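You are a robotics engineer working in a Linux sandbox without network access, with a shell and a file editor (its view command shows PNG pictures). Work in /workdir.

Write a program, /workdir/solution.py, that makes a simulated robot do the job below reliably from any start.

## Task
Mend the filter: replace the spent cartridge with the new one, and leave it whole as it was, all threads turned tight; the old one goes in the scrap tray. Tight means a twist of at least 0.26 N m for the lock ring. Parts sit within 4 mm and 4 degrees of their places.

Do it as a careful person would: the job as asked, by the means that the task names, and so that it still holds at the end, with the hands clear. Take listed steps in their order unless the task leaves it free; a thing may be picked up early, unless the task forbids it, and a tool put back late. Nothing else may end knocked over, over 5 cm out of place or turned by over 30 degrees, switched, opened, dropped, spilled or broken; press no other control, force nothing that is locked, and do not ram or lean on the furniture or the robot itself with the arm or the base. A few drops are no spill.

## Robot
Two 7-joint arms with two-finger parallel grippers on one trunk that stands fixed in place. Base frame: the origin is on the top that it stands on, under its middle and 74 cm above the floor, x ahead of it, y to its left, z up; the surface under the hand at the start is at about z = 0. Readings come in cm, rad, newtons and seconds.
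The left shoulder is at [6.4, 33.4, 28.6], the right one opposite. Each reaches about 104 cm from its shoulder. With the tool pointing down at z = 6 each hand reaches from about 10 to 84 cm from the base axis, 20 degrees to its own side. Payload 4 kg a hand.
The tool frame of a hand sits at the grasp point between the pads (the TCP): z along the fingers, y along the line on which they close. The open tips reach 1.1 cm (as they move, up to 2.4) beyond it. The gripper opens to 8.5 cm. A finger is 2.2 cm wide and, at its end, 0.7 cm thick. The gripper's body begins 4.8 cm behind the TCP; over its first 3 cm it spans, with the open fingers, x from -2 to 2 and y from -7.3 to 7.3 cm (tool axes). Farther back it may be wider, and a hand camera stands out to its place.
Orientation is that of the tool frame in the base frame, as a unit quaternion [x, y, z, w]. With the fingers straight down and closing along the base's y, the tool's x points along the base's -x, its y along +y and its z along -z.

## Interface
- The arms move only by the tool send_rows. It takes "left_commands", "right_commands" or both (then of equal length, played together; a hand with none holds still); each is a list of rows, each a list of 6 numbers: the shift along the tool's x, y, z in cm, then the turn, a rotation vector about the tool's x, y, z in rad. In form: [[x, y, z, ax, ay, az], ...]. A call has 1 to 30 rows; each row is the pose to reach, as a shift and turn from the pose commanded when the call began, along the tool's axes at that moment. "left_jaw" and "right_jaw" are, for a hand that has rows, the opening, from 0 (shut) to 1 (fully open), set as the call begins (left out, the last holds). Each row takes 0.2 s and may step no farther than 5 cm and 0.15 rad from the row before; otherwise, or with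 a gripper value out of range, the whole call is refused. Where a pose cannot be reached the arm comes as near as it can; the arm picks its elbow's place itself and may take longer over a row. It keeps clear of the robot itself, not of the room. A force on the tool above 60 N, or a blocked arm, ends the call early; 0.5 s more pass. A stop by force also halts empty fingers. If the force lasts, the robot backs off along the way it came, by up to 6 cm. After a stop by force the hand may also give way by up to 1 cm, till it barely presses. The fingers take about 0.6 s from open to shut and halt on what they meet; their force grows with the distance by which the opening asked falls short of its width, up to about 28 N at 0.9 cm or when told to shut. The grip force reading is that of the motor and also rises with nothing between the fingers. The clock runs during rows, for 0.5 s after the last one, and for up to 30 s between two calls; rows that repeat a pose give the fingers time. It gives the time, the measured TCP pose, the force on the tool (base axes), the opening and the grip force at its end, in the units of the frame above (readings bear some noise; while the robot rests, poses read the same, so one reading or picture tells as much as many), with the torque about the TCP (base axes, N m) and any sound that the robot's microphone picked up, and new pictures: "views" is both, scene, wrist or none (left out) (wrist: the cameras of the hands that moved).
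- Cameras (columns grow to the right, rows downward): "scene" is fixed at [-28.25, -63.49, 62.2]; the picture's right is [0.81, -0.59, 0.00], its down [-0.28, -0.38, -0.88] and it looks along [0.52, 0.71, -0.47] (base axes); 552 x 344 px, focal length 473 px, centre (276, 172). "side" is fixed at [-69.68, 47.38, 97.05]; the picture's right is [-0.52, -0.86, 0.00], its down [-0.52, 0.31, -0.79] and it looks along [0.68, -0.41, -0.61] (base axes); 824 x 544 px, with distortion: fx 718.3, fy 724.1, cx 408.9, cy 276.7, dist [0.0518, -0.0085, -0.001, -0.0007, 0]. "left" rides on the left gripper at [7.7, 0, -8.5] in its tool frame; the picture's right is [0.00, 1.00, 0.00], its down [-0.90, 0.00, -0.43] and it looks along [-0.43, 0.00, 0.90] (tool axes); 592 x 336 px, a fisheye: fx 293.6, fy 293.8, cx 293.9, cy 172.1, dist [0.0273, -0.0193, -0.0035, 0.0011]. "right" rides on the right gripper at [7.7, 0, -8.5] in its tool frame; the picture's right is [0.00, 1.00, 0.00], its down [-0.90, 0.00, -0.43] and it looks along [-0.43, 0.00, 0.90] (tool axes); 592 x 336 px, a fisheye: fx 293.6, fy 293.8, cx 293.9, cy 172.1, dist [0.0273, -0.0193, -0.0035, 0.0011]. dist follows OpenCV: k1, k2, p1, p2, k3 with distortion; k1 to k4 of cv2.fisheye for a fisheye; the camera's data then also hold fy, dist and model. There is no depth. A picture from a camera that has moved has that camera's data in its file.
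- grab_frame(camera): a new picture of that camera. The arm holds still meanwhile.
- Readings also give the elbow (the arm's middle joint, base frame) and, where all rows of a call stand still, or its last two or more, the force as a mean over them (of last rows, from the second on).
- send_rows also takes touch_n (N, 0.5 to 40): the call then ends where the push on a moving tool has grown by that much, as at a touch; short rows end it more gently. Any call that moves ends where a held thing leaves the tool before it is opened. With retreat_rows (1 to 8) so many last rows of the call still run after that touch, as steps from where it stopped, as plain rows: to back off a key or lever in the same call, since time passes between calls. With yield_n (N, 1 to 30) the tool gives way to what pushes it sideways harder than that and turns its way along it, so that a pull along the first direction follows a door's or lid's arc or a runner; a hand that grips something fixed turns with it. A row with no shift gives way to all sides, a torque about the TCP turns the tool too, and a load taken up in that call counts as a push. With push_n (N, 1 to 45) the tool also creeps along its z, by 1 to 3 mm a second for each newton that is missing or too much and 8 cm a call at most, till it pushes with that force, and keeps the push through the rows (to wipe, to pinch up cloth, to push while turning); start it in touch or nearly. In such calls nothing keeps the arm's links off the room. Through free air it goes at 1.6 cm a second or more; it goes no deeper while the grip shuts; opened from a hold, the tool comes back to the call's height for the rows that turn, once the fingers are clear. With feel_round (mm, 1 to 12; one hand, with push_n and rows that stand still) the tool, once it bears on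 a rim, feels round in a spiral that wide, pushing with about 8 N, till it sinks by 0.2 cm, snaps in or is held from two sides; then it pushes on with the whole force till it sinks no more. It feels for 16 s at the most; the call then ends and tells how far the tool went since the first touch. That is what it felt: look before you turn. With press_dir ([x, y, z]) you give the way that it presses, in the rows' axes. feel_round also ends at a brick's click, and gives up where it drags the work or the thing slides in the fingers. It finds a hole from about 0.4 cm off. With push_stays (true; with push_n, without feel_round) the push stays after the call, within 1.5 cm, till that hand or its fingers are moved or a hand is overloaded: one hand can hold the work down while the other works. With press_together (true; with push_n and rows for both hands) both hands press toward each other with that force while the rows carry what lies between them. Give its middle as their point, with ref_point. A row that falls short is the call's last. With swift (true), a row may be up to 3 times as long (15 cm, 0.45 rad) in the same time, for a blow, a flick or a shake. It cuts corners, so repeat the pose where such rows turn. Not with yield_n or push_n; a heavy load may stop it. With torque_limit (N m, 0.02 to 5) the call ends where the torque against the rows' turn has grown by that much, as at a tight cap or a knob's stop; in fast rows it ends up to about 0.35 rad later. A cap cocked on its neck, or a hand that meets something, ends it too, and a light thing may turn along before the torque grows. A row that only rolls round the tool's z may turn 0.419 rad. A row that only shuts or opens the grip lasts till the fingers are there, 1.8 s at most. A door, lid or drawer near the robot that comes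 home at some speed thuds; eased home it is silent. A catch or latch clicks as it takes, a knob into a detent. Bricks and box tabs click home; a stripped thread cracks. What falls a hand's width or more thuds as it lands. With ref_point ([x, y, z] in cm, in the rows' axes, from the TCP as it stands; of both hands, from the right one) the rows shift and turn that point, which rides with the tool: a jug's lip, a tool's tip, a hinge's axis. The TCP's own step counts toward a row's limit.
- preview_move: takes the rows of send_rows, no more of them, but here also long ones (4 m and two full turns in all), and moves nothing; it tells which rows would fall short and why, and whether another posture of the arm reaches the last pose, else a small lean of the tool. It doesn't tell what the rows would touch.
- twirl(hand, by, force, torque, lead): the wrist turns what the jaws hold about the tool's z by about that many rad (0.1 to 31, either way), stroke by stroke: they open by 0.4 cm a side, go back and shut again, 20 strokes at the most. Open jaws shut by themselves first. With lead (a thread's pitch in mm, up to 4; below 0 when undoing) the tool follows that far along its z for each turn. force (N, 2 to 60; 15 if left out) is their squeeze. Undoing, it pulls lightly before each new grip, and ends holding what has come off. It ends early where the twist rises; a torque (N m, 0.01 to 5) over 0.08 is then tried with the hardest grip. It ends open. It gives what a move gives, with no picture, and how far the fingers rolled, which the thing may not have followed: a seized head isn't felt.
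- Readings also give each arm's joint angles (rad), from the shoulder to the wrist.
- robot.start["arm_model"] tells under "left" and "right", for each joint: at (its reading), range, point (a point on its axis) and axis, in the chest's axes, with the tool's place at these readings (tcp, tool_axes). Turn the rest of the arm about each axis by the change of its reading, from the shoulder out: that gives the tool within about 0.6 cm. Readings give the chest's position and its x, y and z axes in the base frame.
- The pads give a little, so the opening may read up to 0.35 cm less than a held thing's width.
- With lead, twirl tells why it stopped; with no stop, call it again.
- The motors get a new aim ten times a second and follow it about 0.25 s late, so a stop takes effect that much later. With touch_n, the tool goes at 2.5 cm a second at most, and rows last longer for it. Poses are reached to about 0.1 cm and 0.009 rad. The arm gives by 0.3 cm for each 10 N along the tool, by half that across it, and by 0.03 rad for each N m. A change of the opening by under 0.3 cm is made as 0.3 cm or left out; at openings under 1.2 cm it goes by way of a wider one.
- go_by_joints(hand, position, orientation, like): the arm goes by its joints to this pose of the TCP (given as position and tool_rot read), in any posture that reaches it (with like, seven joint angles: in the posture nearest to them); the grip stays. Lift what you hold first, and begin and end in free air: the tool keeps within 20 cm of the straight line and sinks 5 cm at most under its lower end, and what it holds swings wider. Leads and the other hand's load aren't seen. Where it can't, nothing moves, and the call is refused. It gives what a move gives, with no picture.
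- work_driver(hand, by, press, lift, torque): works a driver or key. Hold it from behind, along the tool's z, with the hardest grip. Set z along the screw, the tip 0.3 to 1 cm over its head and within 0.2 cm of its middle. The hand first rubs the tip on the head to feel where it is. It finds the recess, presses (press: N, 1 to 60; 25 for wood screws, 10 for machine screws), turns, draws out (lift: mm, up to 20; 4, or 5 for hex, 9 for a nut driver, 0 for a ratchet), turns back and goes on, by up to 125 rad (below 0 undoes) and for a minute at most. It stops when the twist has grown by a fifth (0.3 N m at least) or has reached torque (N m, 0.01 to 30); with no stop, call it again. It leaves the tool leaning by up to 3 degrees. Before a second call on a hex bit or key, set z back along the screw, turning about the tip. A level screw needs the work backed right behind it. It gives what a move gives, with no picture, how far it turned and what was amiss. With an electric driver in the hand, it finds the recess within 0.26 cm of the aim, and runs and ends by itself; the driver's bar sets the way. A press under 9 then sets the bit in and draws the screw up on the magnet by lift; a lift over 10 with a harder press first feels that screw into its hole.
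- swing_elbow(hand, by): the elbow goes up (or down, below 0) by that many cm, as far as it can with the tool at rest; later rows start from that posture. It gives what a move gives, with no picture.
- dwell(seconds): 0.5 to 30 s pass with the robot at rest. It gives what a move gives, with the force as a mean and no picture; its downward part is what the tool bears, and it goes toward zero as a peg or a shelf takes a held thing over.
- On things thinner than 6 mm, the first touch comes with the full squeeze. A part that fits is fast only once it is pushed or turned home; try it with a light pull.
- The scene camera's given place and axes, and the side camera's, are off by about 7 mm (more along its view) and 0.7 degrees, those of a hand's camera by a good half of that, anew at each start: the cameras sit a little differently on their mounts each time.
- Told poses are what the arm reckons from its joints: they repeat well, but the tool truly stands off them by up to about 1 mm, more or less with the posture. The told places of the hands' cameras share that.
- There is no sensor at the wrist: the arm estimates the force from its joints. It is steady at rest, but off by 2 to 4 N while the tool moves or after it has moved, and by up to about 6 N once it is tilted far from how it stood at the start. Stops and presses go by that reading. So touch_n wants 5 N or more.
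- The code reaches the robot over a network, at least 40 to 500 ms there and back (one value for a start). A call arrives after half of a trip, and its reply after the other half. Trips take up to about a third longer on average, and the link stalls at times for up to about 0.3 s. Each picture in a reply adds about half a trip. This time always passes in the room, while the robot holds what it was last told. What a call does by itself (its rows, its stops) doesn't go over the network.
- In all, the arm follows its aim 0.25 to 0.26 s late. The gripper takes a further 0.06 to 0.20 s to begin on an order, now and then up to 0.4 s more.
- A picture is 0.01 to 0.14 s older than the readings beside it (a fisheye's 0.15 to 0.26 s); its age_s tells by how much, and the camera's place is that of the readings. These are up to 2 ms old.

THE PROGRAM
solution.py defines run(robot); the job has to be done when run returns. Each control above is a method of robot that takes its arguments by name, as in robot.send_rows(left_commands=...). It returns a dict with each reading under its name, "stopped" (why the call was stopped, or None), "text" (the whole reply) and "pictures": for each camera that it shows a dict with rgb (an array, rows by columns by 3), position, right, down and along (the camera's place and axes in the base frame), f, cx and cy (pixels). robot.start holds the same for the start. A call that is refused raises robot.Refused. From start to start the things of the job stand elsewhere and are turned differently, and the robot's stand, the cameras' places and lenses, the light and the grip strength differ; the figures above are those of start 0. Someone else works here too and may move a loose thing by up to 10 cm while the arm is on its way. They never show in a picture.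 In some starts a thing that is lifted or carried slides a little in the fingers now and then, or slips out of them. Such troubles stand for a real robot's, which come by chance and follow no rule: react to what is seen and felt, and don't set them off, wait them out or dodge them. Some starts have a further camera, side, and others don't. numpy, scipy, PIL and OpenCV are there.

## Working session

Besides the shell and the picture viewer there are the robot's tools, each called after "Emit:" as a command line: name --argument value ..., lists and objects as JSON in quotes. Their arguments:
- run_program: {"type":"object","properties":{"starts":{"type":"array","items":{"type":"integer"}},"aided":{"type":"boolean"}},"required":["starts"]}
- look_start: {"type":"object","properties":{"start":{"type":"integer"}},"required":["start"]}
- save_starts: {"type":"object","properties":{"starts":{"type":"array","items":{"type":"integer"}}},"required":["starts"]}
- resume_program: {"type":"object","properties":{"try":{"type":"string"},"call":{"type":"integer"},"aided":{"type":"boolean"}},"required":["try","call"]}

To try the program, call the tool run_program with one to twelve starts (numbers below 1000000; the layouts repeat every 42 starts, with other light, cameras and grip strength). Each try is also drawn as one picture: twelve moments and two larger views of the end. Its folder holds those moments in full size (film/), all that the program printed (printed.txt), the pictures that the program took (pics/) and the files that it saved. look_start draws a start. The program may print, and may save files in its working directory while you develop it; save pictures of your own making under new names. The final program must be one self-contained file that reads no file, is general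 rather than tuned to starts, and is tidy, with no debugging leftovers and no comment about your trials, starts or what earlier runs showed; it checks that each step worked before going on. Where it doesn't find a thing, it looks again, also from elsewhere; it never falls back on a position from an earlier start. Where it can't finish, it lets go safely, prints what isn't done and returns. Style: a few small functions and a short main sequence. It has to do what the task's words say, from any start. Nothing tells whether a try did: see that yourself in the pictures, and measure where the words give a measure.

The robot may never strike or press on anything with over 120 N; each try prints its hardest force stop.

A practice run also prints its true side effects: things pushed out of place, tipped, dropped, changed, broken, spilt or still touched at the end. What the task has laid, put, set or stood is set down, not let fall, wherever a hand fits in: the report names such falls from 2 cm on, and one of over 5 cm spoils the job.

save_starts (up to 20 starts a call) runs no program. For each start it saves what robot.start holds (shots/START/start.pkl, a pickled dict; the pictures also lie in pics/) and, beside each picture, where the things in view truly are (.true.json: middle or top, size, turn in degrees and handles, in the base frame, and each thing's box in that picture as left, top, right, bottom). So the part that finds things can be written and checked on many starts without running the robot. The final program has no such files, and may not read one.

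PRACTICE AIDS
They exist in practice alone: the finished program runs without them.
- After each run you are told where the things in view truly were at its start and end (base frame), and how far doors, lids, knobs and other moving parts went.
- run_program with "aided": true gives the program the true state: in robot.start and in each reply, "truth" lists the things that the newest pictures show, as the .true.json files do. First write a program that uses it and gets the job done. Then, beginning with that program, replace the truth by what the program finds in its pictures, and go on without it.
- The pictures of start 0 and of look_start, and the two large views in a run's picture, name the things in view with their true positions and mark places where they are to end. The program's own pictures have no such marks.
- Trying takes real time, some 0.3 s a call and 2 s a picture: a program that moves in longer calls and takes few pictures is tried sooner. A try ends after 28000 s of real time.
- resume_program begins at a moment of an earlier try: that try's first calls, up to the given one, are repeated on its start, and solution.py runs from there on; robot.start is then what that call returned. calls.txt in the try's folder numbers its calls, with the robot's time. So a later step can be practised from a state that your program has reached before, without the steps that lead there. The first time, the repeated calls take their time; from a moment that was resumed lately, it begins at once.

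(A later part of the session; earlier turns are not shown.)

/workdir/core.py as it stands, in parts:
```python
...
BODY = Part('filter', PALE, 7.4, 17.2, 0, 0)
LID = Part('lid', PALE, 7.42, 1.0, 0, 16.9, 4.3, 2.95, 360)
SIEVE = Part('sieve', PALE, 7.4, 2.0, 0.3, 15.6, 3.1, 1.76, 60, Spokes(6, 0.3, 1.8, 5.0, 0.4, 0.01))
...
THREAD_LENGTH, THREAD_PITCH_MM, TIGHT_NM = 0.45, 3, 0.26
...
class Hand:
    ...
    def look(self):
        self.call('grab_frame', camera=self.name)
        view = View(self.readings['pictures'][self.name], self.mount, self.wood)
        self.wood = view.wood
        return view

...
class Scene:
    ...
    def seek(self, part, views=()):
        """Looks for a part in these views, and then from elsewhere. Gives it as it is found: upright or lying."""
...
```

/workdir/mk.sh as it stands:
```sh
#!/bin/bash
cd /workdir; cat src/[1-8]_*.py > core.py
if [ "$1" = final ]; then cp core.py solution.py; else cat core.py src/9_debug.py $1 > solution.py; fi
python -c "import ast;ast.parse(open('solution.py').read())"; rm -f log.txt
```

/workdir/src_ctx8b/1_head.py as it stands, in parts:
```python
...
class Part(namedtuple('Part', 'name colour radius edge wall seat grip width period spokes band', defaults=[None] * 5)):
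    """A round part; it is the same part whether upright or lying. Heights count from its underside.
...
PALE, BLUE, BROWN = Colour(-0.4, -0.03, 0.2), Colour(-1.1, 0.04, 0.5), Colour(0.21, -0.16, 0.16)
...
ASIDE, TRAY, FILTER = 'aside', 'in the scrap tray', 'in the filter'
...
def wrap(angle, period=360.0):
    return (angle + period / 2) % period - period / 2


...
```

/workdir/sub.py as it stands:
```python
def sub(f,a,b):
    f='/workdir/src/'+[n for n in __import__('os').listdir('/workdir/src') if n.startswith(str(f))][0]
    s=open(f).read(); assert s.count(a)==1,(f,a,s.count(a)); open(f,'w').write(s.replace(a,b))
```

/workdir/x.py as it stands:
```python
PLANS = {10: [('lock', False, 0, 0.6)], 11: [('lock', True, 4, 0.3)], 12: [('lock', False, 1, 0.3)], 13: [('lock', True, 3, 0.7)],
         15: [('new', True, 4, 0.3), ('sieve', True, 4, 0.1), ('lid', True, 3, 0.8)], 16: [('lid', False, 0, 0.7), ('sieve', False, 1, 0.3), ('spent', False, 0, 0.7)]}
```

```bash
cd /workdir; F='s/stopped in row.*force on the tool changed.*/touch/; s/  */ /g'; sed -n '/WAY lock ring in the/,/WAY sieve in the/p' runs/065_start11/log.txt | sed "$F" | cut -c1-150 | head -44; echo; sed -n '/WAY lid in the/,$p' runs/065_start15/log.txt | sed "$F" | cut -c1-150
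```

```text
 412.0 WAY lock ring in the filter right yaw 45 15.0 pitch 0 w 5.9 goal [16.5 3.15 12.85] room 2.4 previews 1
 412.0 v045 fil [16.66 3.05 0. ] tilt 0 turn 0 err [0.16 0.05 0. ] tilt 0 yaw -90.0 
 414.9 v046 loc [-0.87 16.95 0. ] tilt 0 turn 0 err [0.13 0.05 0. ] tilt 0 yaw 122.0 
 424.5 v047 loc [-1.02 16.88 0. ] tilt 0 turn 0 err [-0.02 -0.02 0. ] tilt 0 yaw 122.0 
 427.3 v048 loc [-1.02 16.91 0. ] tilt 0 turn 0 err [-0.02 0.01 0. ] tilt 0 yaw 122.0 
 433.9 hang loc used [0. 0. 0.] true [ 0.05 -0.09 -0.06] 0
 439.5 hang loc used [ 0. 0. -0.48] true [-0.02 0.04 -0.39] 1
 449.3 DROPPED lock ring [16.65 3.04 17.26]
 454.1 hang loc used [0. 0. 0.] true [-0.1 -0.24 1.24] 0
 467.9 stop send_rows right [-0.98 16.92 2.05] w 5.83 touch
 467.9 LETGO right [-0.98 16.92 2.05] w 5.83 force 24.6
 488.3 v053 loc [-1.33 16.99 -0.15] tilt 0 turn 0 err [-0.03 0.19 -0.15] tilt 0 yaw 122.0 
 491.3 WAY lock ring in the filter right yaw -165 -165.0 pitch 0 w 5.9 goal [16.66 3.05 12.85] room 2.1 previews 1
 491.3 v054 fil [16.15 1.91 0. ] tilt 0 turn 0 err [-0.05 0.11 0. ] tilt 0 yaw -90.0 
 494.3 v055 loc [-1.31 16.92 -0.15] tilt 0 turn 0 err [-0.01 0.12 -0.15] tilt 0 yaw 122.0 
 503.9 v056 loc [-1.27 16.83 -0.15] tilt 0 turn 0 err [ 0.03 0.03 -0.15] tilt 0 yaw 122.0 
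 506.8 v057 loc [-1.31 16.78 -0.15] tilt 0 turn 0 err [-0.01 -0.02 -0.15] tilt 0 yaw 122.0 
 513.5 hang loc used [0. 0. 0.] true [-0.02 -0.08 0.16] 0
 519.2 hang loc used [0. 0. 0.25] true [-0.04 -0.08 0.25] 0
 527.7 stop send_rows right [16.19 1.89 14.81] w 5.89 touch
 532.0 v061 loc [16.28 1.85 12.85] tilt 0 turn 0 err [0.18 0.05 0.05] tilt 0 yaw 120.0 
 547.4 v062 loc [16.25 1.84 12.85] tilt 0 turn 0 err [0.15 0.04 0.05] tilt 0 yaw 120.0 
 551.9 v063 loc [16.21 1.82 12.85] tilt 0 turn 0 err [0.11 0.02 0.05] tilt 0 yaw 120.0 
 554.6 v064 loc [16.18 1.81 12.85] tilt 0 turn 0 err [0.08 0.01 0.05] tilt 0 yaw 120.0 
 603.5 stop twirl right [16.13 1.9 14.68] w 7.4 the twist at the wrist rose to the torque asked for 9.233
 618.3 v065 loc [16.25 1.8 12.4 ] tilt 0 turn 0 err [ 0.15 -0. 0. ] tilt 0 yaw -64.0 
 623.0 v066 loc [16.2 1.82 12.4 ] tilt 0 turn 0 err [0.1 0.02 0. ] tilt 0 yaw -64.0 
 625.8 v067 loc [16.18 1.79 12.4 ] tilt 0 turn 0 err [ 0.08 -0.01 0. ] tilt 0 yaw -64.0 
 640.5 stop send_rows left [21.51 8.07 19.42] w 0.0 touch
 658.3 TWISTS 0.31
 674.0 TWISTS 0.59
 689.6 TWISTS 0.40
 715.6 WAY sieve in the filter right yaw -45 -45.0 pitch 0 w 1.76 goal [16.18 1.79 15.6 ] room 3.1 previews 1

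 823.2 WAY lid in the filter left yaw -15 -15.0 pitch 0 w 2.95 goal [16.72 3.12 16.9 ] room 4.8 previews 1
 823.2 v075 sie [16.72 3.11 15.6 ] tilt 0 turn 32 err [ 0.12 0.21 -0. ] tilt 0 yaw -87.0 
 826.8 v076 lid [ 27.1 -19.97 0. ] tilt 0 turn 0 err [0.2 0.23 0. ] tilt 0 yaw -90.0 
 835.9 v077 lid [ 27.1 -19.99 0. ] tilt 0 turn 0 err [0.2 0.21 0. ] tilt 0 yaw -90.0 
 839.0 v078 lid [ 27.1 -20.01 0. ] tilt 0 turn 0 err [0.2 0.19 0. ] tilt 0 yaw -90.0 
 851.9 hang lid used [0. 0. 0.] true [-0.16 -0.06 -0.05] 1
 856.8 DROPPED lid [16.73 3.12 25.35]
 871.4 v080 lid [16.81 3.2 16.9 ] tilt 0 turn 0 err [0.21 0.2 0. ] tilt 0 yaw -90.0 
 883.6 WAY lid in the filter right yaw -15 -15.0 pitch 0 w 2.95 goal [16.81 3.2 16.9 ] room inf previews 1
1136.8 v096 sie [16.54 3.26 15.6 ] tilt 0 turn 46 err [-0.06 0.36 -0. ] tilt 0 yaw -87.0 
1146.8 v097 lid [16.79 3.17 16.9 ] tilt 0 turn 0 err [0.19 0.17 0. ] tilt 0 yaw -90.0 
1156.7 WAY lid in the filter right yaw -15 -15.0 pitch 0 w 2.95 goal [16.79 3.17 16.9 ] room inf previews 1
1410.7 v115 lid [16.78 3.19 16.9 ] tilt 0 turn 0 err [0.18 0.19 0. ] tilt 0 yaw -90.0 
1427.4 WAY lid in the filter right yaw -15 -15.0 pitch 0 w 2.95 goal [16.78 3.19 16.9 ] room inf previews 1
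1667.5 v131 sie [16.29 3.04 15.6 ] tilt 0 turn 15 err [-0.31 0.14 -0. ] tilt 0 yaw -87.0 
1676.1 v132 lid [16.57 2.96 16.9 ] tilt 0 turn 0 err [-0.03 -0.04 0. ] tilt 0 yaw -90.0 
1679.7 v133 lid [16.57 2.98 16.9 ] tilt 0 turn 0 err [-0.03 -0.02 0. ] tilt 0 yaw -90.0 
1682.8 v134 lid [16.55 3.01 16.9 ] tilt 0 turn 0 err [-0.05 0.01 0. ] tilt 0 yaw -90.0 
1692.7 hang lid used [0. 0. 0.] true [ 0.08 -0.03 -0.02] 0
1699.2 stop send_rows right [16.3 3.05 21.22] w 2.96 touch
1704.5 v136 lid [16.37 2.98 16.9 ] tilt 0 turn 0 err [-0.03 -0.02 0. ] tilt 0 yaw -90.0 
```

```bash
cd /workdir; python - <<'E'
from sub import sub
sub(6,'''    else:
        scene.seek(SIEVE if part is LID else BODY, [way.hand.look()])
''','''    elif part in (LID, SIEVE) and scene.poses[part][2] > 5:
        scene.seek(part, [way.hand.look()])
    else:
        scene.seek(SIEVE if part is LID else BODY, [way.hand.look()])
''')
E
sed -n '/^def prepare/,/^# ---/p' src/6_job.py; head -12 runs/065_start15/log.txt | cut -c1-120; awk '$2>868 && $2<873' runs/065_start15/calls.txt
```

```text
def prepare(scene, part, where):
    """The next move of the part, with its goal seen anew. It goes by way of a free spot on the table
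    if no hand can bring it there at once, or if it may lie askew after a fall."""
    askew = (part.lying or part is RING) and where == FILTER and not scene.lies(part, ASIDE)
    way = (not askew and choose(scene, part, where)) or choose(scene, part, ASIDE)
    if way is None:
        raise Trouble(f'no hand can take the {part.name}')
    if way.goal[2] == 0:
        return way
    if where == TRAY:
        scene.find_tray([way.hand.look()])
    elif part in (LID, SIEVE) and scene.poses[part][2] > 5:
        scene.seek(part, [way.hand.look()])
    else:
        scene.seek(SIEVE if part is LID else BODY, [way.hand.look()])
    goal = scene.goals(part, where)[0][0]
    if scene.busy is not way.hand or from_place(way.goal, goal) > 1.5:
        raise Trouble(f'the place for the {part.name} has moved')
    return way._replace(goal=goal)


# ---------------------------------------------------------------- moving a part
  26.6   v006 lid [16.46  2.98 16.9 ] tilt 0 turn 0 err [-0.04 -0.02  0.  ] tilt 0 yaw -90.0 
  57.4   v012 lid [16.67  3.16 16.9 ] tilt 0 turn 0 err [0.17 0.16 0.  ] tilt 0 yaw -90.0 
  57.4   v012 new [ 17.04 -11.23   0.  ] tilt 0 turn 104 err [-0.06 -0.03  0.  ] tilt 0 yaw -73.0 
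  70.2 WAY lid aside left yaw -15 -15 pitch 0 w 2.95 goal [ 27. -20.   0.] room 4.9 previews 1
  71.7   v013 lid [16.66  3.16 16.9 ] tilt 0 turn 0 err [0.16 0.16 0.  ] tilt 0 yaw -90.0 
  75.2   v014 lid [16.66  3.15 16.9 ] tilt 0 turn 0 err [0.16 0.15 0.  ] tilt 0 yaw -90.0 
  78.3   v015 lid [16.65  3.14 16.9 ] tilt 0 turn 0 err [0.15 0.14 0.  ] tilt 0 yaw -90.0 
  89.9   hang lid used [0. 0. 0.] true [-0.23 -0.03  0.1 ] 1
 103.2   stop send_rows left [ 27.03 -20.04   4.2 ] w 2.96 stopped in row 11 (left hand): the force on the tool changed 
 108.1   v017 lid [ 27.09 -20.02   0.  ] tilt 0 turn 0 err [0.19 0.18 0.  ] tilt 0 yaw -90.0 
 115.0   v018 sie [16.67  3.17 15.6 ] tilt 0 turn 30 err [ 0.17  0.17 -0.  ] tilt 0 yaw -90.0 
 119.2 WAY sieve aside left yaw -15 -15 pitch 0 w 1.76 goal [  6. -15.   0.] room 2.1 previews 1
331 871.4 s go_by_joints
332 871.6 s grab_frame
```

```bash
cd /workdir; python - <<'E'
from sub import sub
sub(6,'''        if twist > 1.3 * TIGHT_NM:
            return
''','''        if twist > 1.3 * TIGHT_NM:
            print(f'The lock ring is tight: it bore {twist:.2f} N m.')
            return
''')
E
python res2.py 065_start15 872 '[9]' > x.py; ./mk.sh x.py
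```

```text
(no output)
```

Emit:
resume_program --try "065_start15" --call 332 --aided true

```text
start 15: the program ran to its end; ended at 926 s after 27 calls; force stops 0; side effects: none; picture: runs/066_start15/film.png
truly, at the start (base frame, cm): new cartridge middle [17.1, -11.2, 4.3], turned -73.0 degrees; grit sieve middle [16.5, 3.0, 16.6], turned -90.0 degrees; filter lid middle [16.5, 3.0, 18.9], turned -90.0 degrees; scrap top [16.5, 19.5, 0.4], turned -90.0 degrees; leaflet middle [47.4, 3.0, 13.3], turned -92.0 degrees; water filter middle [15.0, 3.0, 8.6], turned -90.0 degrees; leaflet middle [47.9, 57.0, 13.3], turned -90.0 degrees; strainer basket middle [25.0, 44.5, 3.7], turned -90.0 degrees
truly, at the end (base frame, cm): new cartridge middle [16.5, 3.0, 11.0], turned -95.0 degrees; grit sieve middle [16.6, 2.9, 16.6], turned -87.0 degrees; filter lid middle [16.6, 3.0, 18.9], turned -90.0 degrees; spent cartridge middle [16.3, 19.6, 4.7], turned 148.0 degrees; scrap top [16.5, 19.5, 0.4], turned -90.0 degrees; juice bottle middle [31.5, -46.5, 6.4], turned -90.0 degrees; juice bottle middle [31.5, -55.0, 6.4], turned -90.0 degrees; leaflet middle [47.9, 57.0, 13.3], turned -90.0 degrees; juice bottle middle [23.5, -46.5, 6.4], turned -90.0 degrees; juice bottle middle [23.5, -55.0, 6.4], turned -90.0 degrees; pusher middle [28.0, 56.0, 4.5], turned -90.0 degrees; strainer basket middle [25.0, 44.5, 3.7], turned -90.0 degrees; juice bottle middle [15.5, -46.5, 6.4], turned -90.0 degrees; juice bottle middle [15.5, -55.0, 6.4], turned -90.0 degrees
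The filter is mended.
```

```bash
cd /workdir; cut -c1-130 runs/066_start15/log.txt; ./mk.sh final; awk 'length>120' solution.py | wc -l; grep -nE "truth|open\(|pickle|_log|import" solution.py; python -m pyflakes solution.py 2>&1 | head; wc -l solution.py
```

```text
 877.1   v001 lid [16.8   3.19 16.9 ] tilt 0 turn 0 err [0.2  0.19 0.  ] tilt 0 yaw -90.0 
 887.0 WAY lid in the filter right yaw -15 -15.0 pitch 0 w 2.95 goal [16.8   3.19 16.9 ] room inf previews 1
 887.0   v002 lid [16.55  2.96 16.9 ] tilt 0 turn 0 err [-0.05 -0.04  0.  ] tilt 0 yaw -90.0 
 889.0   v003 lid [16.57  2.97 16.9 ] tilt 0 turn 0 err [-0.03 -0.03  0.  ] tilt 0 yaw -90.0 
 892.6   v004 lid [16.57  2.98 16.9 ] tilt 0 turn 0 err [-0.03 -0.02  0.  ] tilt 0 yaw -90.0 
 895.8   v005 lid [16.58  3.   16.9 ] tilt 0 turn 0 err [-0.02 -0.    0.  ] tilt 0 yaw -90.0 
 905.8   hang lid used [0. 0. 0.] true [ 0.02  0.03 -0.11] 1
 912.3   stop send_rows right [16.54  3.   21.26] w 2.96 stopped in row 10 (right hand): the force on the tool changed by as much 
 917.0   v007 lid [16.54  2.94 16.9 ] tilt 0 turn 0 err [-0.06 -0.06  0.  ] tilt 0 yaw -90.0 
0
7:import contextlib
8:import functools
9:import itertools
10:from collections import namedtuple
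12:import cv2
13:import numpy as np
14:from scipy import ndimage
15:from scipy.optimize import least_squares
16:from scipy.signal import fftconvolve
17:from scipy.spatial.transform import Rotation as Rot
python3.13: No module named pyflakes
1109 solution.py
```

Emit:
run_program --starts '[200,201,202,203,204,205,206,207,208,209,210,211]'

```text
start 200: the program ran to its end; ended at 739 s after 296 calls; force stops 0; side effects: none; picture: runs/067_start200/film.png
truly, at the start (base frame, cm): new cartridge middle [19.8, -9.7, 4.3], turned 119.0 degrees; grit sieve middle [16.5, 3.0, 16.6], turned -90.0 degrees; filter lid middle [16.5, 3.0, 18.9], turned -90.0 degrees; scrap top [16.5, 19.5, 0.4], turned -90.0 degrees; leaflet middle [40.0, -0.7, 13.3], turned -90.0 degrees; water filter middle [15.0, 3.0, 8.6], turned -90.0 degrees
truly, at the end (base frame, cm): new cartridge middle [16.5, 3.1, 11.0], turned 86.0 degrees; grit sieve middle [16.3, 3.1, 16.6], turned -150.0 degrees; filter lid middle [16.4, 3.0, 18.9], turned -90.0 degrees; spent cartridge middle [16.4, 19.4, 4.7], turned 150.0 degrees; scrap top [16.5, 19.5, 0.4], turned -90.0 degrees; juice bottle middle [31.5, -46.5, 6.4], turned -90.0 degrees; juice bottle middle [31.5, -55.0, 6.4], turned -90.0 degrees; leaflet middle [47.8, 57.0, 13.3], turned -90.0 degrees; juice bottle middle [23.5, -46.5, 6.4], turned -90.0 degrees; juice bottle middle [23.5, -55.0, 6.4], turned -90.0 degrees; pusher middle [28.0, 56.0, 4.5], turned -90.0 degrees; strainer basket middle [25.0, 44.5, 3.7], turned -90.0 degrees; juice bottle middle [15.5, -46.5, 6.4], turned -90.0 degrees; juice bottle middle [15.5, -55.0, 6.4], turned -90.0 degrees
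The lock ring is tight: it bore 0.63 N m.
The filter is mended.

start 201: the program ran to its end; ended at 768 s after 295 calls; force stops 0; side effects: none; picture: runs/067_start201/film.png
truly, at the start (base frame, cm): new cartridge middle [-0.4, -13.6, 4.3], turned -110.0 degrees; grit sieve middle [16.5, 3.0, 16.6], turned -90.0 degrees; filter lid middle [16.5, 3.0, 18.9], turned -90.0 degrees; scrap top [16.5, 19.5, 0.4], turned -90.0 degrees; leaflet middle [44.1, 0.6, 13.3], turned -99.0 degrees; water filter middle [15.0, 3.0, 8.6], turned -90.0 degrees; strainer basket middle [25.0, 44.5, 3.7], turned -90.0 degrees; leaflet middle [47.8, 57.0, 13.3], turned -90.0 degrees
truly, at the end (base frame, cm): new cartridge middle [16.6, 3.1, 11.0], turned -93.0 degrees; grit sieve middle [16.5, 3.0, 16.6], turned -89.0 degrees; filter lid middle [16.4, 3.0, 18.9], turned -90.0 degrees; spent cartridge middle [16.6, 19.4, 4.7], turned 150.0 degrees; scrap top [16.5, 19.5, 0.4], turned -90.0 degrees; juice bottle middle [31.5, -46.5, 6.4], turned -90.0 degrees; juice bottle middle [31.5, -55.0, 6.4], turned -90.0 degrees; leaflet middle [47.8, 57.0, 13.3], turned -90.0 degrees; juice bottle middle [23.5, -46.5, 6.4], turned -90.0 degrees; juice bottle middle [23.5, -55.0, 6.4], turned -90.0 degrees; pusher middle [28.0, 56.0, 4.5], turned -90.0 degrees; strainer basket middle [25.0, 44.5, 3.7], turned -90.0 degrees; juice bottle middle [15.5, -46.5, 6.4], turned -90.0 degrees; juice bottle middle [15.5, -55.0, 6.4], turned -90.0 degrees
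The lock ring is tight: it bore 0.53 N m.
The filter is mended.

start 202: the program ran to its end; ended at 771 s after 298 calls; force stops 0; side effects: none; picture: runs/067_start202/film.png
truly, at the start (base frame, cm): new cartridge middle [12.1, -12.3, 4.3], turned 105.0 degrees; grit sieve middle [21.5, 3.0, 16.6], turned -90.0 degrees; filter lid middle [21.5, 3.0, 18.9], turned -90.0 degrees; scrap top [21.5, 19.5, 0.4], turned -90.0 degrees; leaflet middle [47.1, -5.2, 13.3], turned -78.0 degrees; water filter middle [20.0, 3.0, 8.6], turned -90.0 degrees; scrap tray middle [21.5, 19.5, 1.3], turned -90.0 degrees; strainer basket middle [30.0, 44.5, 3.7], turned -90.0 degrees
truly, at the end (base frame, cm): new cartridge middle [21.5, 3.0, 11.0], turned 86.0 degrees; grit sieve middle [21.5, 3.0, 16.6], turned -90.0 degrees; filter lid middle [21.6, 3.1, 18.9], turned -90.0 degrees; spent cartridge middle [21.5, 19.7, 4.7], turned -91.0 degrees; scrap top [21.5, 19.5, 0.4], turned -90.0 degrees; juice bottle middle [36.5, -46.5, 6.4], turned -90.0 degrees; juice bottle middle [28.5, -46.5, 6.4], turned -90.0 degrees; juice bottle middle [36.5, -55.0, 6.4], turned -90.0 degrees; juice bottle middle [28.5, -55.0, 6.4], turned -90.0 degrees; juice bottle middle [20.5, -46.5, 6.4], turned -90.0 degrees; pusher middle [33.0, 56.0, 4.5], turned -90.0 degrees; leaflet middle [52.9, 57.0, 13.3], turned -90.0 degrees; strainer basket middle [30.0, 44.5, 3.7], turned -90.0 degrees; juice bottle middle [20.5, -55.0, 6.4], turned -90.0 degrees
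The lock ring is tight: it bore 0.69 N m.
The filter is mended.

start 203: the program ran to its end; ended at 787 s after 323 calls; force stops 0; side effects: none; picture: runs/067_start203/film.png
truly, at the start (base frame, cm): new cartridge middle [0.6, -16.2, 4.3], turned -44.0 degrees; grit sieve middle [16.5, 3.0, 16.6], turned -90.0 degrees; filter lid middle [16.5, 3.0, 18.9], turned -90.0 degrees; scrap top [16.5, 19.5, 0.4], turned -90.0 degrees; leaflet middle [43.3, -0.2, 13.3], turned -88.0 degrees; water filter middle [15.0, 3.0, 8.6], turned -90.0 degrees; scrap tray middle [16.5, 19.5, 1.3], turned -90.0 degrees; strainer basket middle [25.0, 44.5, 3.7], turned -90.0 degrees
truly, at the end (base frame, cm): new cartridge middle [16.4, 3.1, 11.0], turned -96.0 degrees; grit sieve middle [16.5, 3.2, 16.6], turned -92.0 degrees; filter lid middle [16.4, 3.1, 18.9], turned -90.0 degrees; spent cartridge middle [16.5, 19.6, 4.7], turned 149.0 degrees; scrap top [16.5, 19.5, 0.4], turned -90.0 degrees; juice bottle middle [31.5, -46.5, 6.4], turned -90.0 degrees; leaflet middle [47.8, 57.0, 13.3], turned -90.0 degrees; juice bottle middle [31.5, -55.0, 6.4], turned -90.0 degrees; juice bottle middle [23.5, -46.5, 6.4], turned -90.0 degrees; juice bottle middle [23.5, -55.0, 6.4], turned -90.0 degrees; pusher middle [28.0, 56.0, 4.5], turned -90.0 degrees; strainer basket middle [25.0, 44.5, 3.7], turned -90.0 degrees; juice bottle middle [15.5, -46.5, 6.4], turned -90.0 degrees; juice bottle middle [15.5, -55.0, 6.4], turned -90.0 degrees
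Looking again: stopped in row 5 (left hand): the held thing left the tool; the commanded pose is now the measured one
The lock ring is tight: it bore 0.78 N m.
Looking again: the sieve is not in the fingers
The filter is mended.

start 204: the program ran to its end; ended at 780 s after 297 calls; force stops 0; side effects: none; picture: runs/067_start204/film.png
truly, at the start (base frame, cm): new cartridge middle [9.1, -14.8, 4.3], turned 17.0 degrees; grit sieve middle [21.5, 3.0, 16.6], turned -90.0 degrees; filter lid middle [21.5, 3.0, 18.9], turned -90.0 degrees; scrap top [21.5, 19.5, 0.4], turned -90.0 degrees; leaflet middle [46.5, -4.8, 13.3], turned -96.0 degrees; water filter middle [20.0, 3.0, 8.6], turned -90.0 degrees; scrap tray middle [21.5, 19.5, 1.3], turned -90.0 degrees; strainer basket middle [30.0, 44.5, 3.7], turned -90.0 degrees
truly, at the end (base frame, cm): new cartridge middle [21.4, 3.1, 11.0], turned 86.0 degrees; grit sieve middle [21.5, 3.1, 16.6], turned -89.0 degrees; filter lid middle [21.4, 3.1, 18.9], turned -90.0 degrees; spent cartridge middle [21.5, 19.6, 4.7], turned -89.0 degrees; scrap top [21.5, 19.5, 0.4], turned -90.0 degrees; juice bottle middle [36.5, -46.5, 6.4], turned -90.0 degrees; juice bottle middle [28.5, -46.5, 6.4], turned -90.0 degrees; juice bottle middle [36.5, -55.0, 6.4], turned -90.0 degrees; juice bottle middle [28.5, -55.0, 6.4], turned -90.0 degrees; juice bottle middle [20.5, -46.5, 6.4], turned -90.0 degrees; pusher middle [33.0, 56.0, 4.5], turned -90.0 degrees; strainer basket middle [30.0, 44.5, 3.7], turned -90.0 degrees; leaflet middle [52.9, 57.0, 13.3], turned -90.0 degrees; juice bottle middle [20.5, -55.0, 6.4], turned -90.0 degrees
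The lock ring is tight: it bore 0.77 N m.
The filter is mended.

start 205: the program ran to its end; ended at 829 s after 288 calls; force stops 0; side effects: none; picture: runs/067_start205/film.png
truly, at the start (base frame, cm): new cartridge middle [13.4, -13.3, 4.3], turned -57.0 degrees; grit sieve middle [16.5, 3.0, 16.6], turned -90.0 degrees; filter lid middle [16.5, 3.0, 18.9], turned -90.0 degrees; scrap top [16.5, 19.5, 0.4], turned -90.0 degrees; leaflet middle [44.8, -11.7, 13.3], turned -95.0 degrees; water filter middle [15.0, 3.0, 8.6], turned -90.0 degrees
truly, at the end (base frame, cm): new cartridge middle [16.3, 3.3, 11.0], turned -97.0 degrees; grit sieve middle [16.2, 3.3, 16.6], turned -91.0 degrees; filter lid middle [16.1, 3.4, 18.9], turned -90.0 degrees; spent cartridge middle [16.3, 19.6, 4.7], turned -119.0 degrees; scrap top [16.5, 19.5, 0.4], turned -90.0 degrees; juice bottle middle [31.5, -46.5, 6.4], turned -90.0 degrees; juice bottle middle [31.5, -55.0, 6.4], turned -90.0 degrees; leaflet middle [47.9, 57.0, 13.3], turned -90.0 degrees; juice bottle middle [23.5, -46.5, 6.4], turned -90.0 degrees; juice bottle middle [23.5, -55.0, 6.4], turned -90.0 degrees; pusher middle [28.0, 56.0, 4.5], turned -90.0 degrees; strainer basket middle [25.0, 44.5, 3.7], turned -90.0 degrees; juice bottle middle [15.5, -46.5, 6.4], turned -90.0 degrees; juice bottle middle [15.5, -55.0, 6.4], turned -90.0 degrees
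The lock ring is tight: it bore 0.81 N m.
The filter is mended.

start 206: the program ran to its end; ended at 838 s after 297 calls; force stops 0; side effects: none; picture: runs/067_start206/film.png
truly, at the start (base frame, cm): new cartridge middle [4.6, -14.3, 4.3], turned 88.0 degrees; grit sieve middle [21.5, 3.0, 16.6], turned -90.0 degrees; filter lid middle [21.5, 3.0, 18.9], turned -90.0 degrees; scrap top [21.5, 19.5, 0.4], turned -90.0 degrees; leaflet middle [47.1, -4.0, 13.3], turned -103.0 degrees; water filter middle [20.0, 3.0, 8.6], turned -90.0 degrees; strainer basket middle [30.0, 44.5, 3.7], turned -90.0 degrees; scrap tray middle [21.5, 19.5, 1.3], turned -90.0 degrees; leaflet middle [52.9, 57.0, 13.3], turned -90.0 degrees; wiper frame middle [16.0, 44.5, 3.0], turned -90.0 degrees; pusher middle [33.0, 56.0, 4.5], turned -90.0 degrees
truly, at the end (base frame, cm): new cartridge middle [21.4, 3.0, 11.0], turned 88.0 degrees; grit sieve middle [21.5, 3.0, 16.6], turned -90.0 degrees; filter lid middle [21.5, 3.1, 18.9], turned -90.0 degrees; spent cartridge middle [21.5, 19.4, 4.7], turned -89.0 degrees; scrap top [21.5, 19.5, 0.4], turned -90.0 degrees; juice bottle middle [36.5, -46.5, 6.4], turned -90.0 degrees; juice bottle middle [28.5, -46.5, 6.4], turned -90.0 degrees; juice bottle middle [36.5, -55.0, 6.4], turned -90.0 degrees; juice bottle middle [28.5, -55.0, 6.4], turned -90.0 degrees; juice bottle middle [20.5, -46.5, 6.4], turned -90.0 degrees; pusher middle [33.0, 56.0, 4.5], turned -90.0 degrees; leaflet middle [52.9, 57.0, 13.3], turned -90.0 degrees; strainer basket middle [30.0, 44.5, 3.7], turned -90.0 degrees; juice bottle middle [20.5, -55.0, 6.4], turned -90.0 degrees
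The lock ring is tight: it bore 0.64 N m.
The filter is mended.

start 207: the program ran to its end; ended at 806 s after 295 calls; force stops 0; side effects: none; picture: runs/067_start207/film.png
truly, at the start (base frame, cm): new cartridge middle [5.7, -17.0, 4.3], turned -41.0 degrees; grit sieve middle [16.5, 3.0, 16.6], turned -90.0 degrees; filter lid middle [16.5, 3.0, 18.9], turned -90.0 degrees; scrap top [16.5, 19.5, 0.4], turned -90.0 degrees; leaflet middle [45.4, -2.9, 13.3], turned -90.0 degrees; water filter middle [15.0, 3.0, 8.6], turned -90.0 degrees; scrap tray middle [16.5, 19.5, 1.3], turned -90.0 degrees
truly, at the end (base frame, cm): new cartridge middle [16.5, 3.1, 11.0], turned -91.0 degrees; grit sieve middle [16.4, 3.0, 16.6], turned -90.0 degrees; filter lid middle [16.5, 3.2, 18.9], turned -90.0 degrees; spent cartridge middle [16.4, 19.5, 4.7], turned 151.0 degrees; scrap top [16.5, 19.5, 0.4], turned -90.0 degrees; juice bottle middle [31.5, -46.5, 6.4], turned -90.0 degrees; leaflet middle [47.9, 57.0, 13.3], turned -90.0 degrees; juice bottle middle [31.5, -55.0, 6.4], turned -90.0 degrees; juice bottle middle [23.5, -46.5, 6.4], turned -90.0 degrees; juice bottle middle [23.5, -55.0, 6.4], turned -90.0 degrees; pusher middle [28.0, 56.0, 4.5], turned -90.0 degrees; strainer basket middle [25.0, 44.5, 3.7], turned -90.0 degrees; juice bottle middle [15.5, -46.5, 6.4], turned -90.0 degrees; juice bottle middle [15.5, -55.0, 6.4], turned -90.0 degrees
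The lock ring is tight: it bore 0.54 N m.
The filter is mended.

start 208: the program ran to its end; ended at 728 s after 294 calls; force stops 0; side effects: none; picture: runs/067_start208/film.png
truly, at the start (base frame, cm): new cartridge middle [7.3, -12.5, 4.3], turned 158.0 degrees; grit sieve middle [16.5, 3.0, 16.6], turned -90.0 degrees; filter lid middle [16.5, 3.0, 18.9], turned -90.0 degrees; spent cartridge middle [16.5, 3.0, 11.0], turned -90.0 degrees; scrap top [16.5, 19.5, 0.4], turned -90.0 degrees; leaflet middle [37.2, -3.0, 13.3], turned -85.0 degrees; water filter middle [15.0, 3.0, 8.6], turned -90.0 degrees
truly, at the end (base frame, cm): new cartridge middle [16.5, 3.0, 11.0], turned 87.0 degrees; grit sieve middle [16.5, 3.1, 16.6], turned -92.0 degrees; filter lid middle [16.5, 3.0, 18.9], turned -90.0 degrees; spent cartridge middle [16.6, 19.3, 4.7], turned 149.0 degrees; scrap top [16.5, 19.5, 0.4], turned -90.0 degrees; juice bottle middle [31.5, -46.5, 6.4], turned -90.0 degrees; leaflet middle [47.8, 57.0, 13.3], turned -90.0 degrees; juice bottle middle [31.5, -55.0, 6.4], turned -90.0 degrees; juice bottle middle [23.5, -46.5, 6.4], turned -90.0 degrees; juice bottle middle [23.5, -55.0, 6.4], turned -90.0 degrees; pusher middle [28.0, 56.0, 4.5], turned -90.0 degrees; strainer basket middle [25.0, 44.5, 3.7], turned -90.0 degrees; juice bottle middle [15.5, -46.5, 6.4], turned -90.0 degrees; juice bottle middle [15.5, -55.0, 6.4], turned -90.0 degrees
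The lock ring is tight: it bore 0.58 N m.
The filter is mended.

start 209: the program ran to its end; ended at 782 s after 294 calls; force stops 0; side effects: none; picture: runs/067_start209/film.png
truly, at the start (base frame, cm): new cartridge middle [15.3, -15.1, 4.3], turned 74.0 degrees; grit sieve middle [16.5, 3.0, 16.6], turned -90.0 degrees; filter lid middle [16.5, 3.0, 18.9], turned -90.0 degrees; scrap top [16.5, 19.5, 0.4], turned -90.0 degrees; leaflet middle [40.4, -14.2, 13.3], turned -92.0 degrees; water filter middle [15.0, 3.0, 8.6], turned -90.0 degrees; scrap tray middle [16.5, 19.5, 1.3], turned -90.0 degrees
truly, at the end (base frame, cm): new cartridge middle [16.5, 2.9, 11.0], turned 87.0 degrees; grit sieve middle [16.5, 2.9, 16.6], turned -89.0 degrees; filter lid middle [16.5, 2.9, 18.9], turned -90.0 degrees; lock ring middle [16.5, 3.0, 13.3], turned -109.0 degrees; spent cartridge middle [16.3, 19.6, 4.7], turned -119.0 degrees; scrap top [16.5, 19.5, 0.4], turned -90.0 degrees; juice bottle middle [31.5, -46.5, 6.4], turned -90.0 degrees; juice bottle middle [31.5, -55.0, 6.4], turned -90.0 degrees; leaflet middle [47.9, 57.0, 13.3], turned -90.0 degrees; juice bottle middle [23.5, -46.5, 6.4], turned -90.0 degrees; juice bottle middle [23.5, -55.0, 6.4], turned -90.0 degrees; pusher middle [28.0, 56.0, 4.5], turned -90.0 degrees; strainer basket middle [25.0, 44.5, 3.7], turned -90.0 degrees; juice bottle middle [15.5, -46.5, 6.4], turned -90.0 degrees; juice bottle middle [15.5, -55.0, 6.4], turned -90.0 degrees
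The lock ring is tight: it bore 0.55 N m.
The filter is mended.

start 210: the program ran to its end; ended at 823 s after 297 calls; force stops 0; side effects: none; picture: runs/067_start210/film.png
truly, at the start (base frame, cm): new cartridge middle [6.6, -9.7, 4.3], turned 129.0 degrees; grit sieve middle [16.5, 3.0, 16.6], turned -90.0 degrees; filter lid middle [16.5, 3.0, 18.9], turned -90.0 degrees; scrap top [16.5, 19.5, 0.4], turned -90.0 degrees; leaflet middle [41.3, -8.5, 13.3], turned -78.0 degrees; water filter middle [15.0, 3.0, 8.6], turned -90.0 degrees; scrap tray middle [16.5, 19.5, 1.3], turned -90.0 degrees; strainer basket middle [25.0, 44.5, 3.7], turned -90.0 degrees
truly, at the end (base frame, cm): new cartridge middle [16.5, 3.0, 11.0], turned 89.0 degrees; grit sieve middle [16.5, 3.1, 16.6], turned -90.0 degrees; filter lid middle [16.5, 2.9, 18.9], turned -90.0 degrees; spent cartridge middle [16.6, 19.4, 4.7], turned -118.0 degrees; scrap top [16.5, 19.5, 0.4], turned -90.0 degrees; juice bottle middle [31.5, -46.5, 6.4], turned -90.0 degrees; leaflet middle [47.8, 57.0, 13.3], turned -90.0 degrees; juice bottle middle [31.5, -55.0, 6.4], turned -90.0 degrees; juice bottle middle [23.5, -46.5, 6.4], turned -90.0 degrees; juice bottle middle [23.5, -55.0, 6.4], turned -90.0 degrees; pusher middle [28.0, 56.0, 4.5], turned -90.0 degrees; strainer basket middle [25.0, 44.5, 3.7], turned -90.0 degrees; juice bottle middle [15.5, -46.5, 6.4], turned -90.0 degrees; juice bottle middle [15.5, -55.0, 6.4], turned -90.0 degrees
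The lock ring is tight: it bore 0.70 N m.
The filter is mended.

start 211: the program ran to its end; ended at 764 s after 295 calls; force stops 0; side effects: none; picture: runs/067_start211/film.png
truly, at the start (base frame, cm): new cartridge middle [5.4, -11.5, 4.3], turned -36.0 degrees; grit sieve middle [16.5, 3.0, 16.6], turned -90.0 degrees; filter lid middle [16.5, 3.0, 18.9], turned -90.0 degrees; scrap top [16.5, 19.5, 0.4], turned -90.0 degrees; leaflet middle [39.4, -12.1, 13.3], turned -83.0 degrees; water filter middle [15.0, 3.0, 8.6], turned -90.0 degrees; scrap tray middle [16.5, 19.5, 1.3], turned -90.0 degrees
truly, at the end (base frame, cm): new cartridge middle [16.4, 3.1, 11.0], turned -94.0 degrees; grit sieve middle [16.5, 3.2, 16.6], turned -89.0 degrees; filter lid middle [16.5, 3.1, 18.9], turned -90.0 degrees; spent cartridge middle [16.6, 19.3, 4.7], turned -120.0 degrees; scrap top [16.5, 19.5, 0.4], turned -90.0 degrees; juice bottle middle [31.5, -46.5, 6.4], turned -90.0 degrees; leaflet middle [47.9, 57.0, 13.3], turned -90.0 degrees; juice bottle middle [31.5, -55.0, 6.4], turned -90.0 degrees; juice bottle middle [23.5, -46.5, 6.4], turned -90.0 degrees; juice bottle middle [23.5, -55.0, 6.4], turned -90.0 degrees; pusher middle [28.0, 56.0, 4.5], turned -90.0 degrees; strainer basket middle [25.0, 44.5, 3.7], turned -90.0 degrees; juice bottle middle [15.5, -46.5, 6.4], turned -90.0 degrees; juice bottle middle [15.5, -55.0, 6.4], turned -90.0 degrees
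The lock ring is tight: it bore 0.95 N m.
Looking again: the lid is not where it was
The filter is mended.
```

View /workdir/runs/067_start203/film.png

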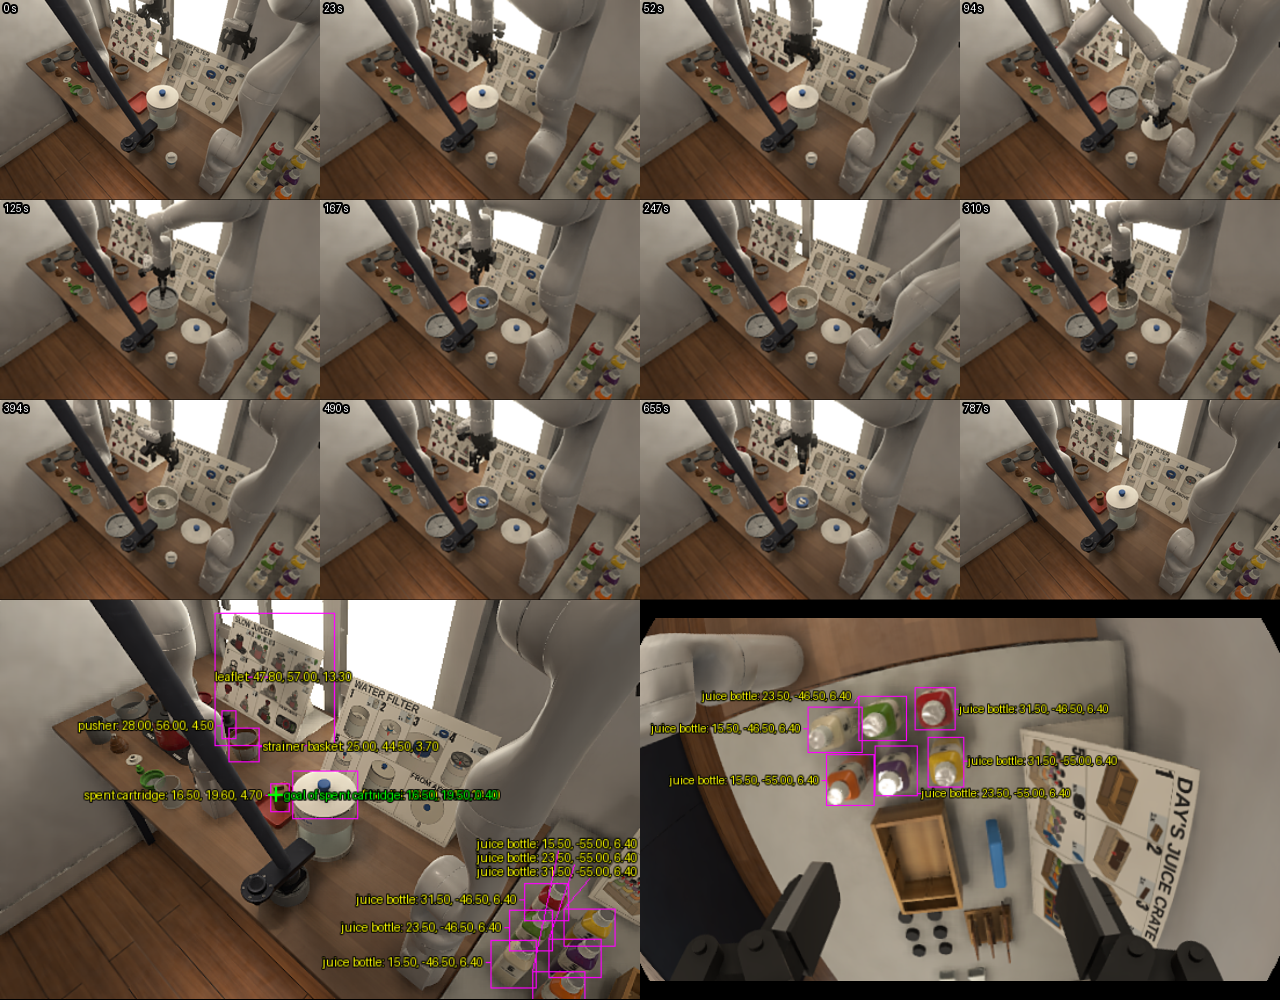

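```bash
cd /workdir; cp solution.py final_067.py; rm -rf src_ctx8b; cp -r src src_067; ls runs/064_start104/ | grep -E "prepare|seek" ; cat show.py | head -20; python show.py m.png 2 1 'runs/064_start104/v*prepare_sie*' 'runs/064_start104/v*prepare_loc*' 'runs/064_start104/v*prepare_new*' 'runs/064_start104/v*prepare_lid*'
```

```text
v032_right_prepare_spe.pkl
v039_left_prepare_new.pkl
v045_right_prepare_loc.pkl
v059_left_prepare_sie.pkl
v065_right_prepare_lid.pkl
import sys; from load import *
out=sys.argv[1]; cols=int(sys.argv[2]); sc=float(sys.argv[3]); ims=[]
for a in sys.argv[4:]:
    for f in sorted(glob.glob(a)):
        im=load(f)['pic']['rgb']; im=cv2.resize(im,None,fx=sc,fy=sc,interpolation=cv2.INTER_AREA if sc<1 else cv2.INTER_CUBIC)
        cv2.putText(im,f.replace('runs/','').replace('start','s')[:-4],(3,12),0,0.4,(255,255,0),1); ims.append(im)
save(out,ims,cols)
```

View /workdir/m.png

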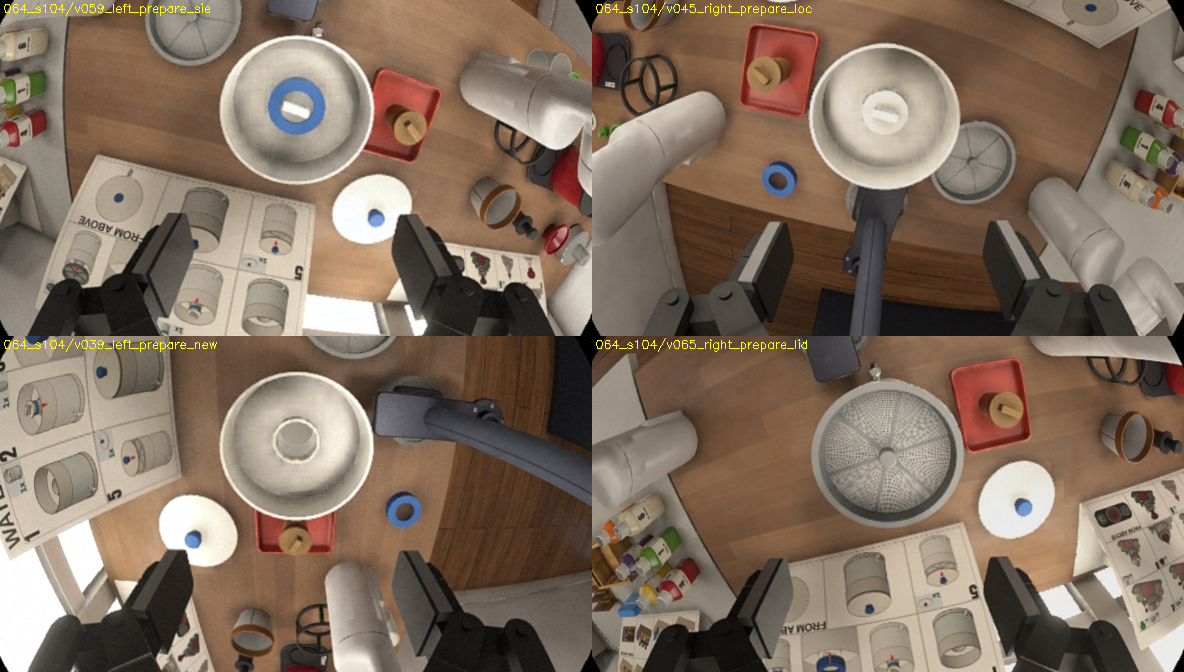

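```bash
cd /workdir; python - <<'E'
from sub import sub
sub(1,"SIEVE = Part('sieve', PALE, 7.4, 2.0, 0.3, 15.6, 3.1, 1.76, 60,","SIEVE = Part('sieve', PALE, 7.4, 2.0, 0.3, 15.6, 3.1, 1.76, 360,")
sub(6,"""    turn = wrap(scene.first_turns.get(part, 0) - pose[5], part.period) if where == FILTER else 0
""","""    turn = wrap(scene.first_turns[part] - pose[5], 360 / part.spokes.count) if part.spokes and where == FILTER else 0
""")
sub(6,"twists[-1] < 3 * TIGHT_NM","twists[-1] < 2.5 * TIGHT_NM")
E
grep -n "first_turns" src/*.py; grep -n "period" src/1_head.py src/[2-6]*.py | cut -c1-150; ./mk.sh
```

```text
src/5_scene.py:12:        self.poses, self.first_turns, self.snags = {}, {}, []
src/5_scene.py:70:            self.first_turns.setdefault(NEW if part is SPENT else part, pose[5])
src/6_job.py:38:    turn = wrap(scene.first_turns[part] - pose[5], 360 / part.spokes.count) if part.spokes and where == FILTER else 0
src/1_head.py:20:class Part(namedtuple('Part', 'name colour radius edge wall seat grip width period spokes band', defaults=[None] * 5)):
src/1_head.py:24:    grip, width: height of the TCP and width held.      period: turns that make no odds.
src/1_head.py:50:SPENT = NEW._replace(name='spent cartridge', colour=BROWN, period=30)
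src/1_head.py:78:def wrap(angle, period=360.0):
src/1_head.py:79:    return (angle + period / 2) % period - period / 2
src/6_job.py:39:    changes = np.array([change for change in range(-180, 181, 30) if change % part.period == 0])
```

```bash
cd /workdir; python - <<'E'
from sub import sub
sub(6,"""    turn = wrap(scene.first_turns[part] - pose[5], 360 / part.spokes.count) if part.spokes and where == FILTER else 0
""","""    marks = part.spokes.count if part.spokes and where == FILTER else 0
    turn = wrap(scene.first_turns.get(part, 0) - pose[5], 360 / marks) if marks else 0
""")
E
./mk.sh
```

```text
(no output)
```

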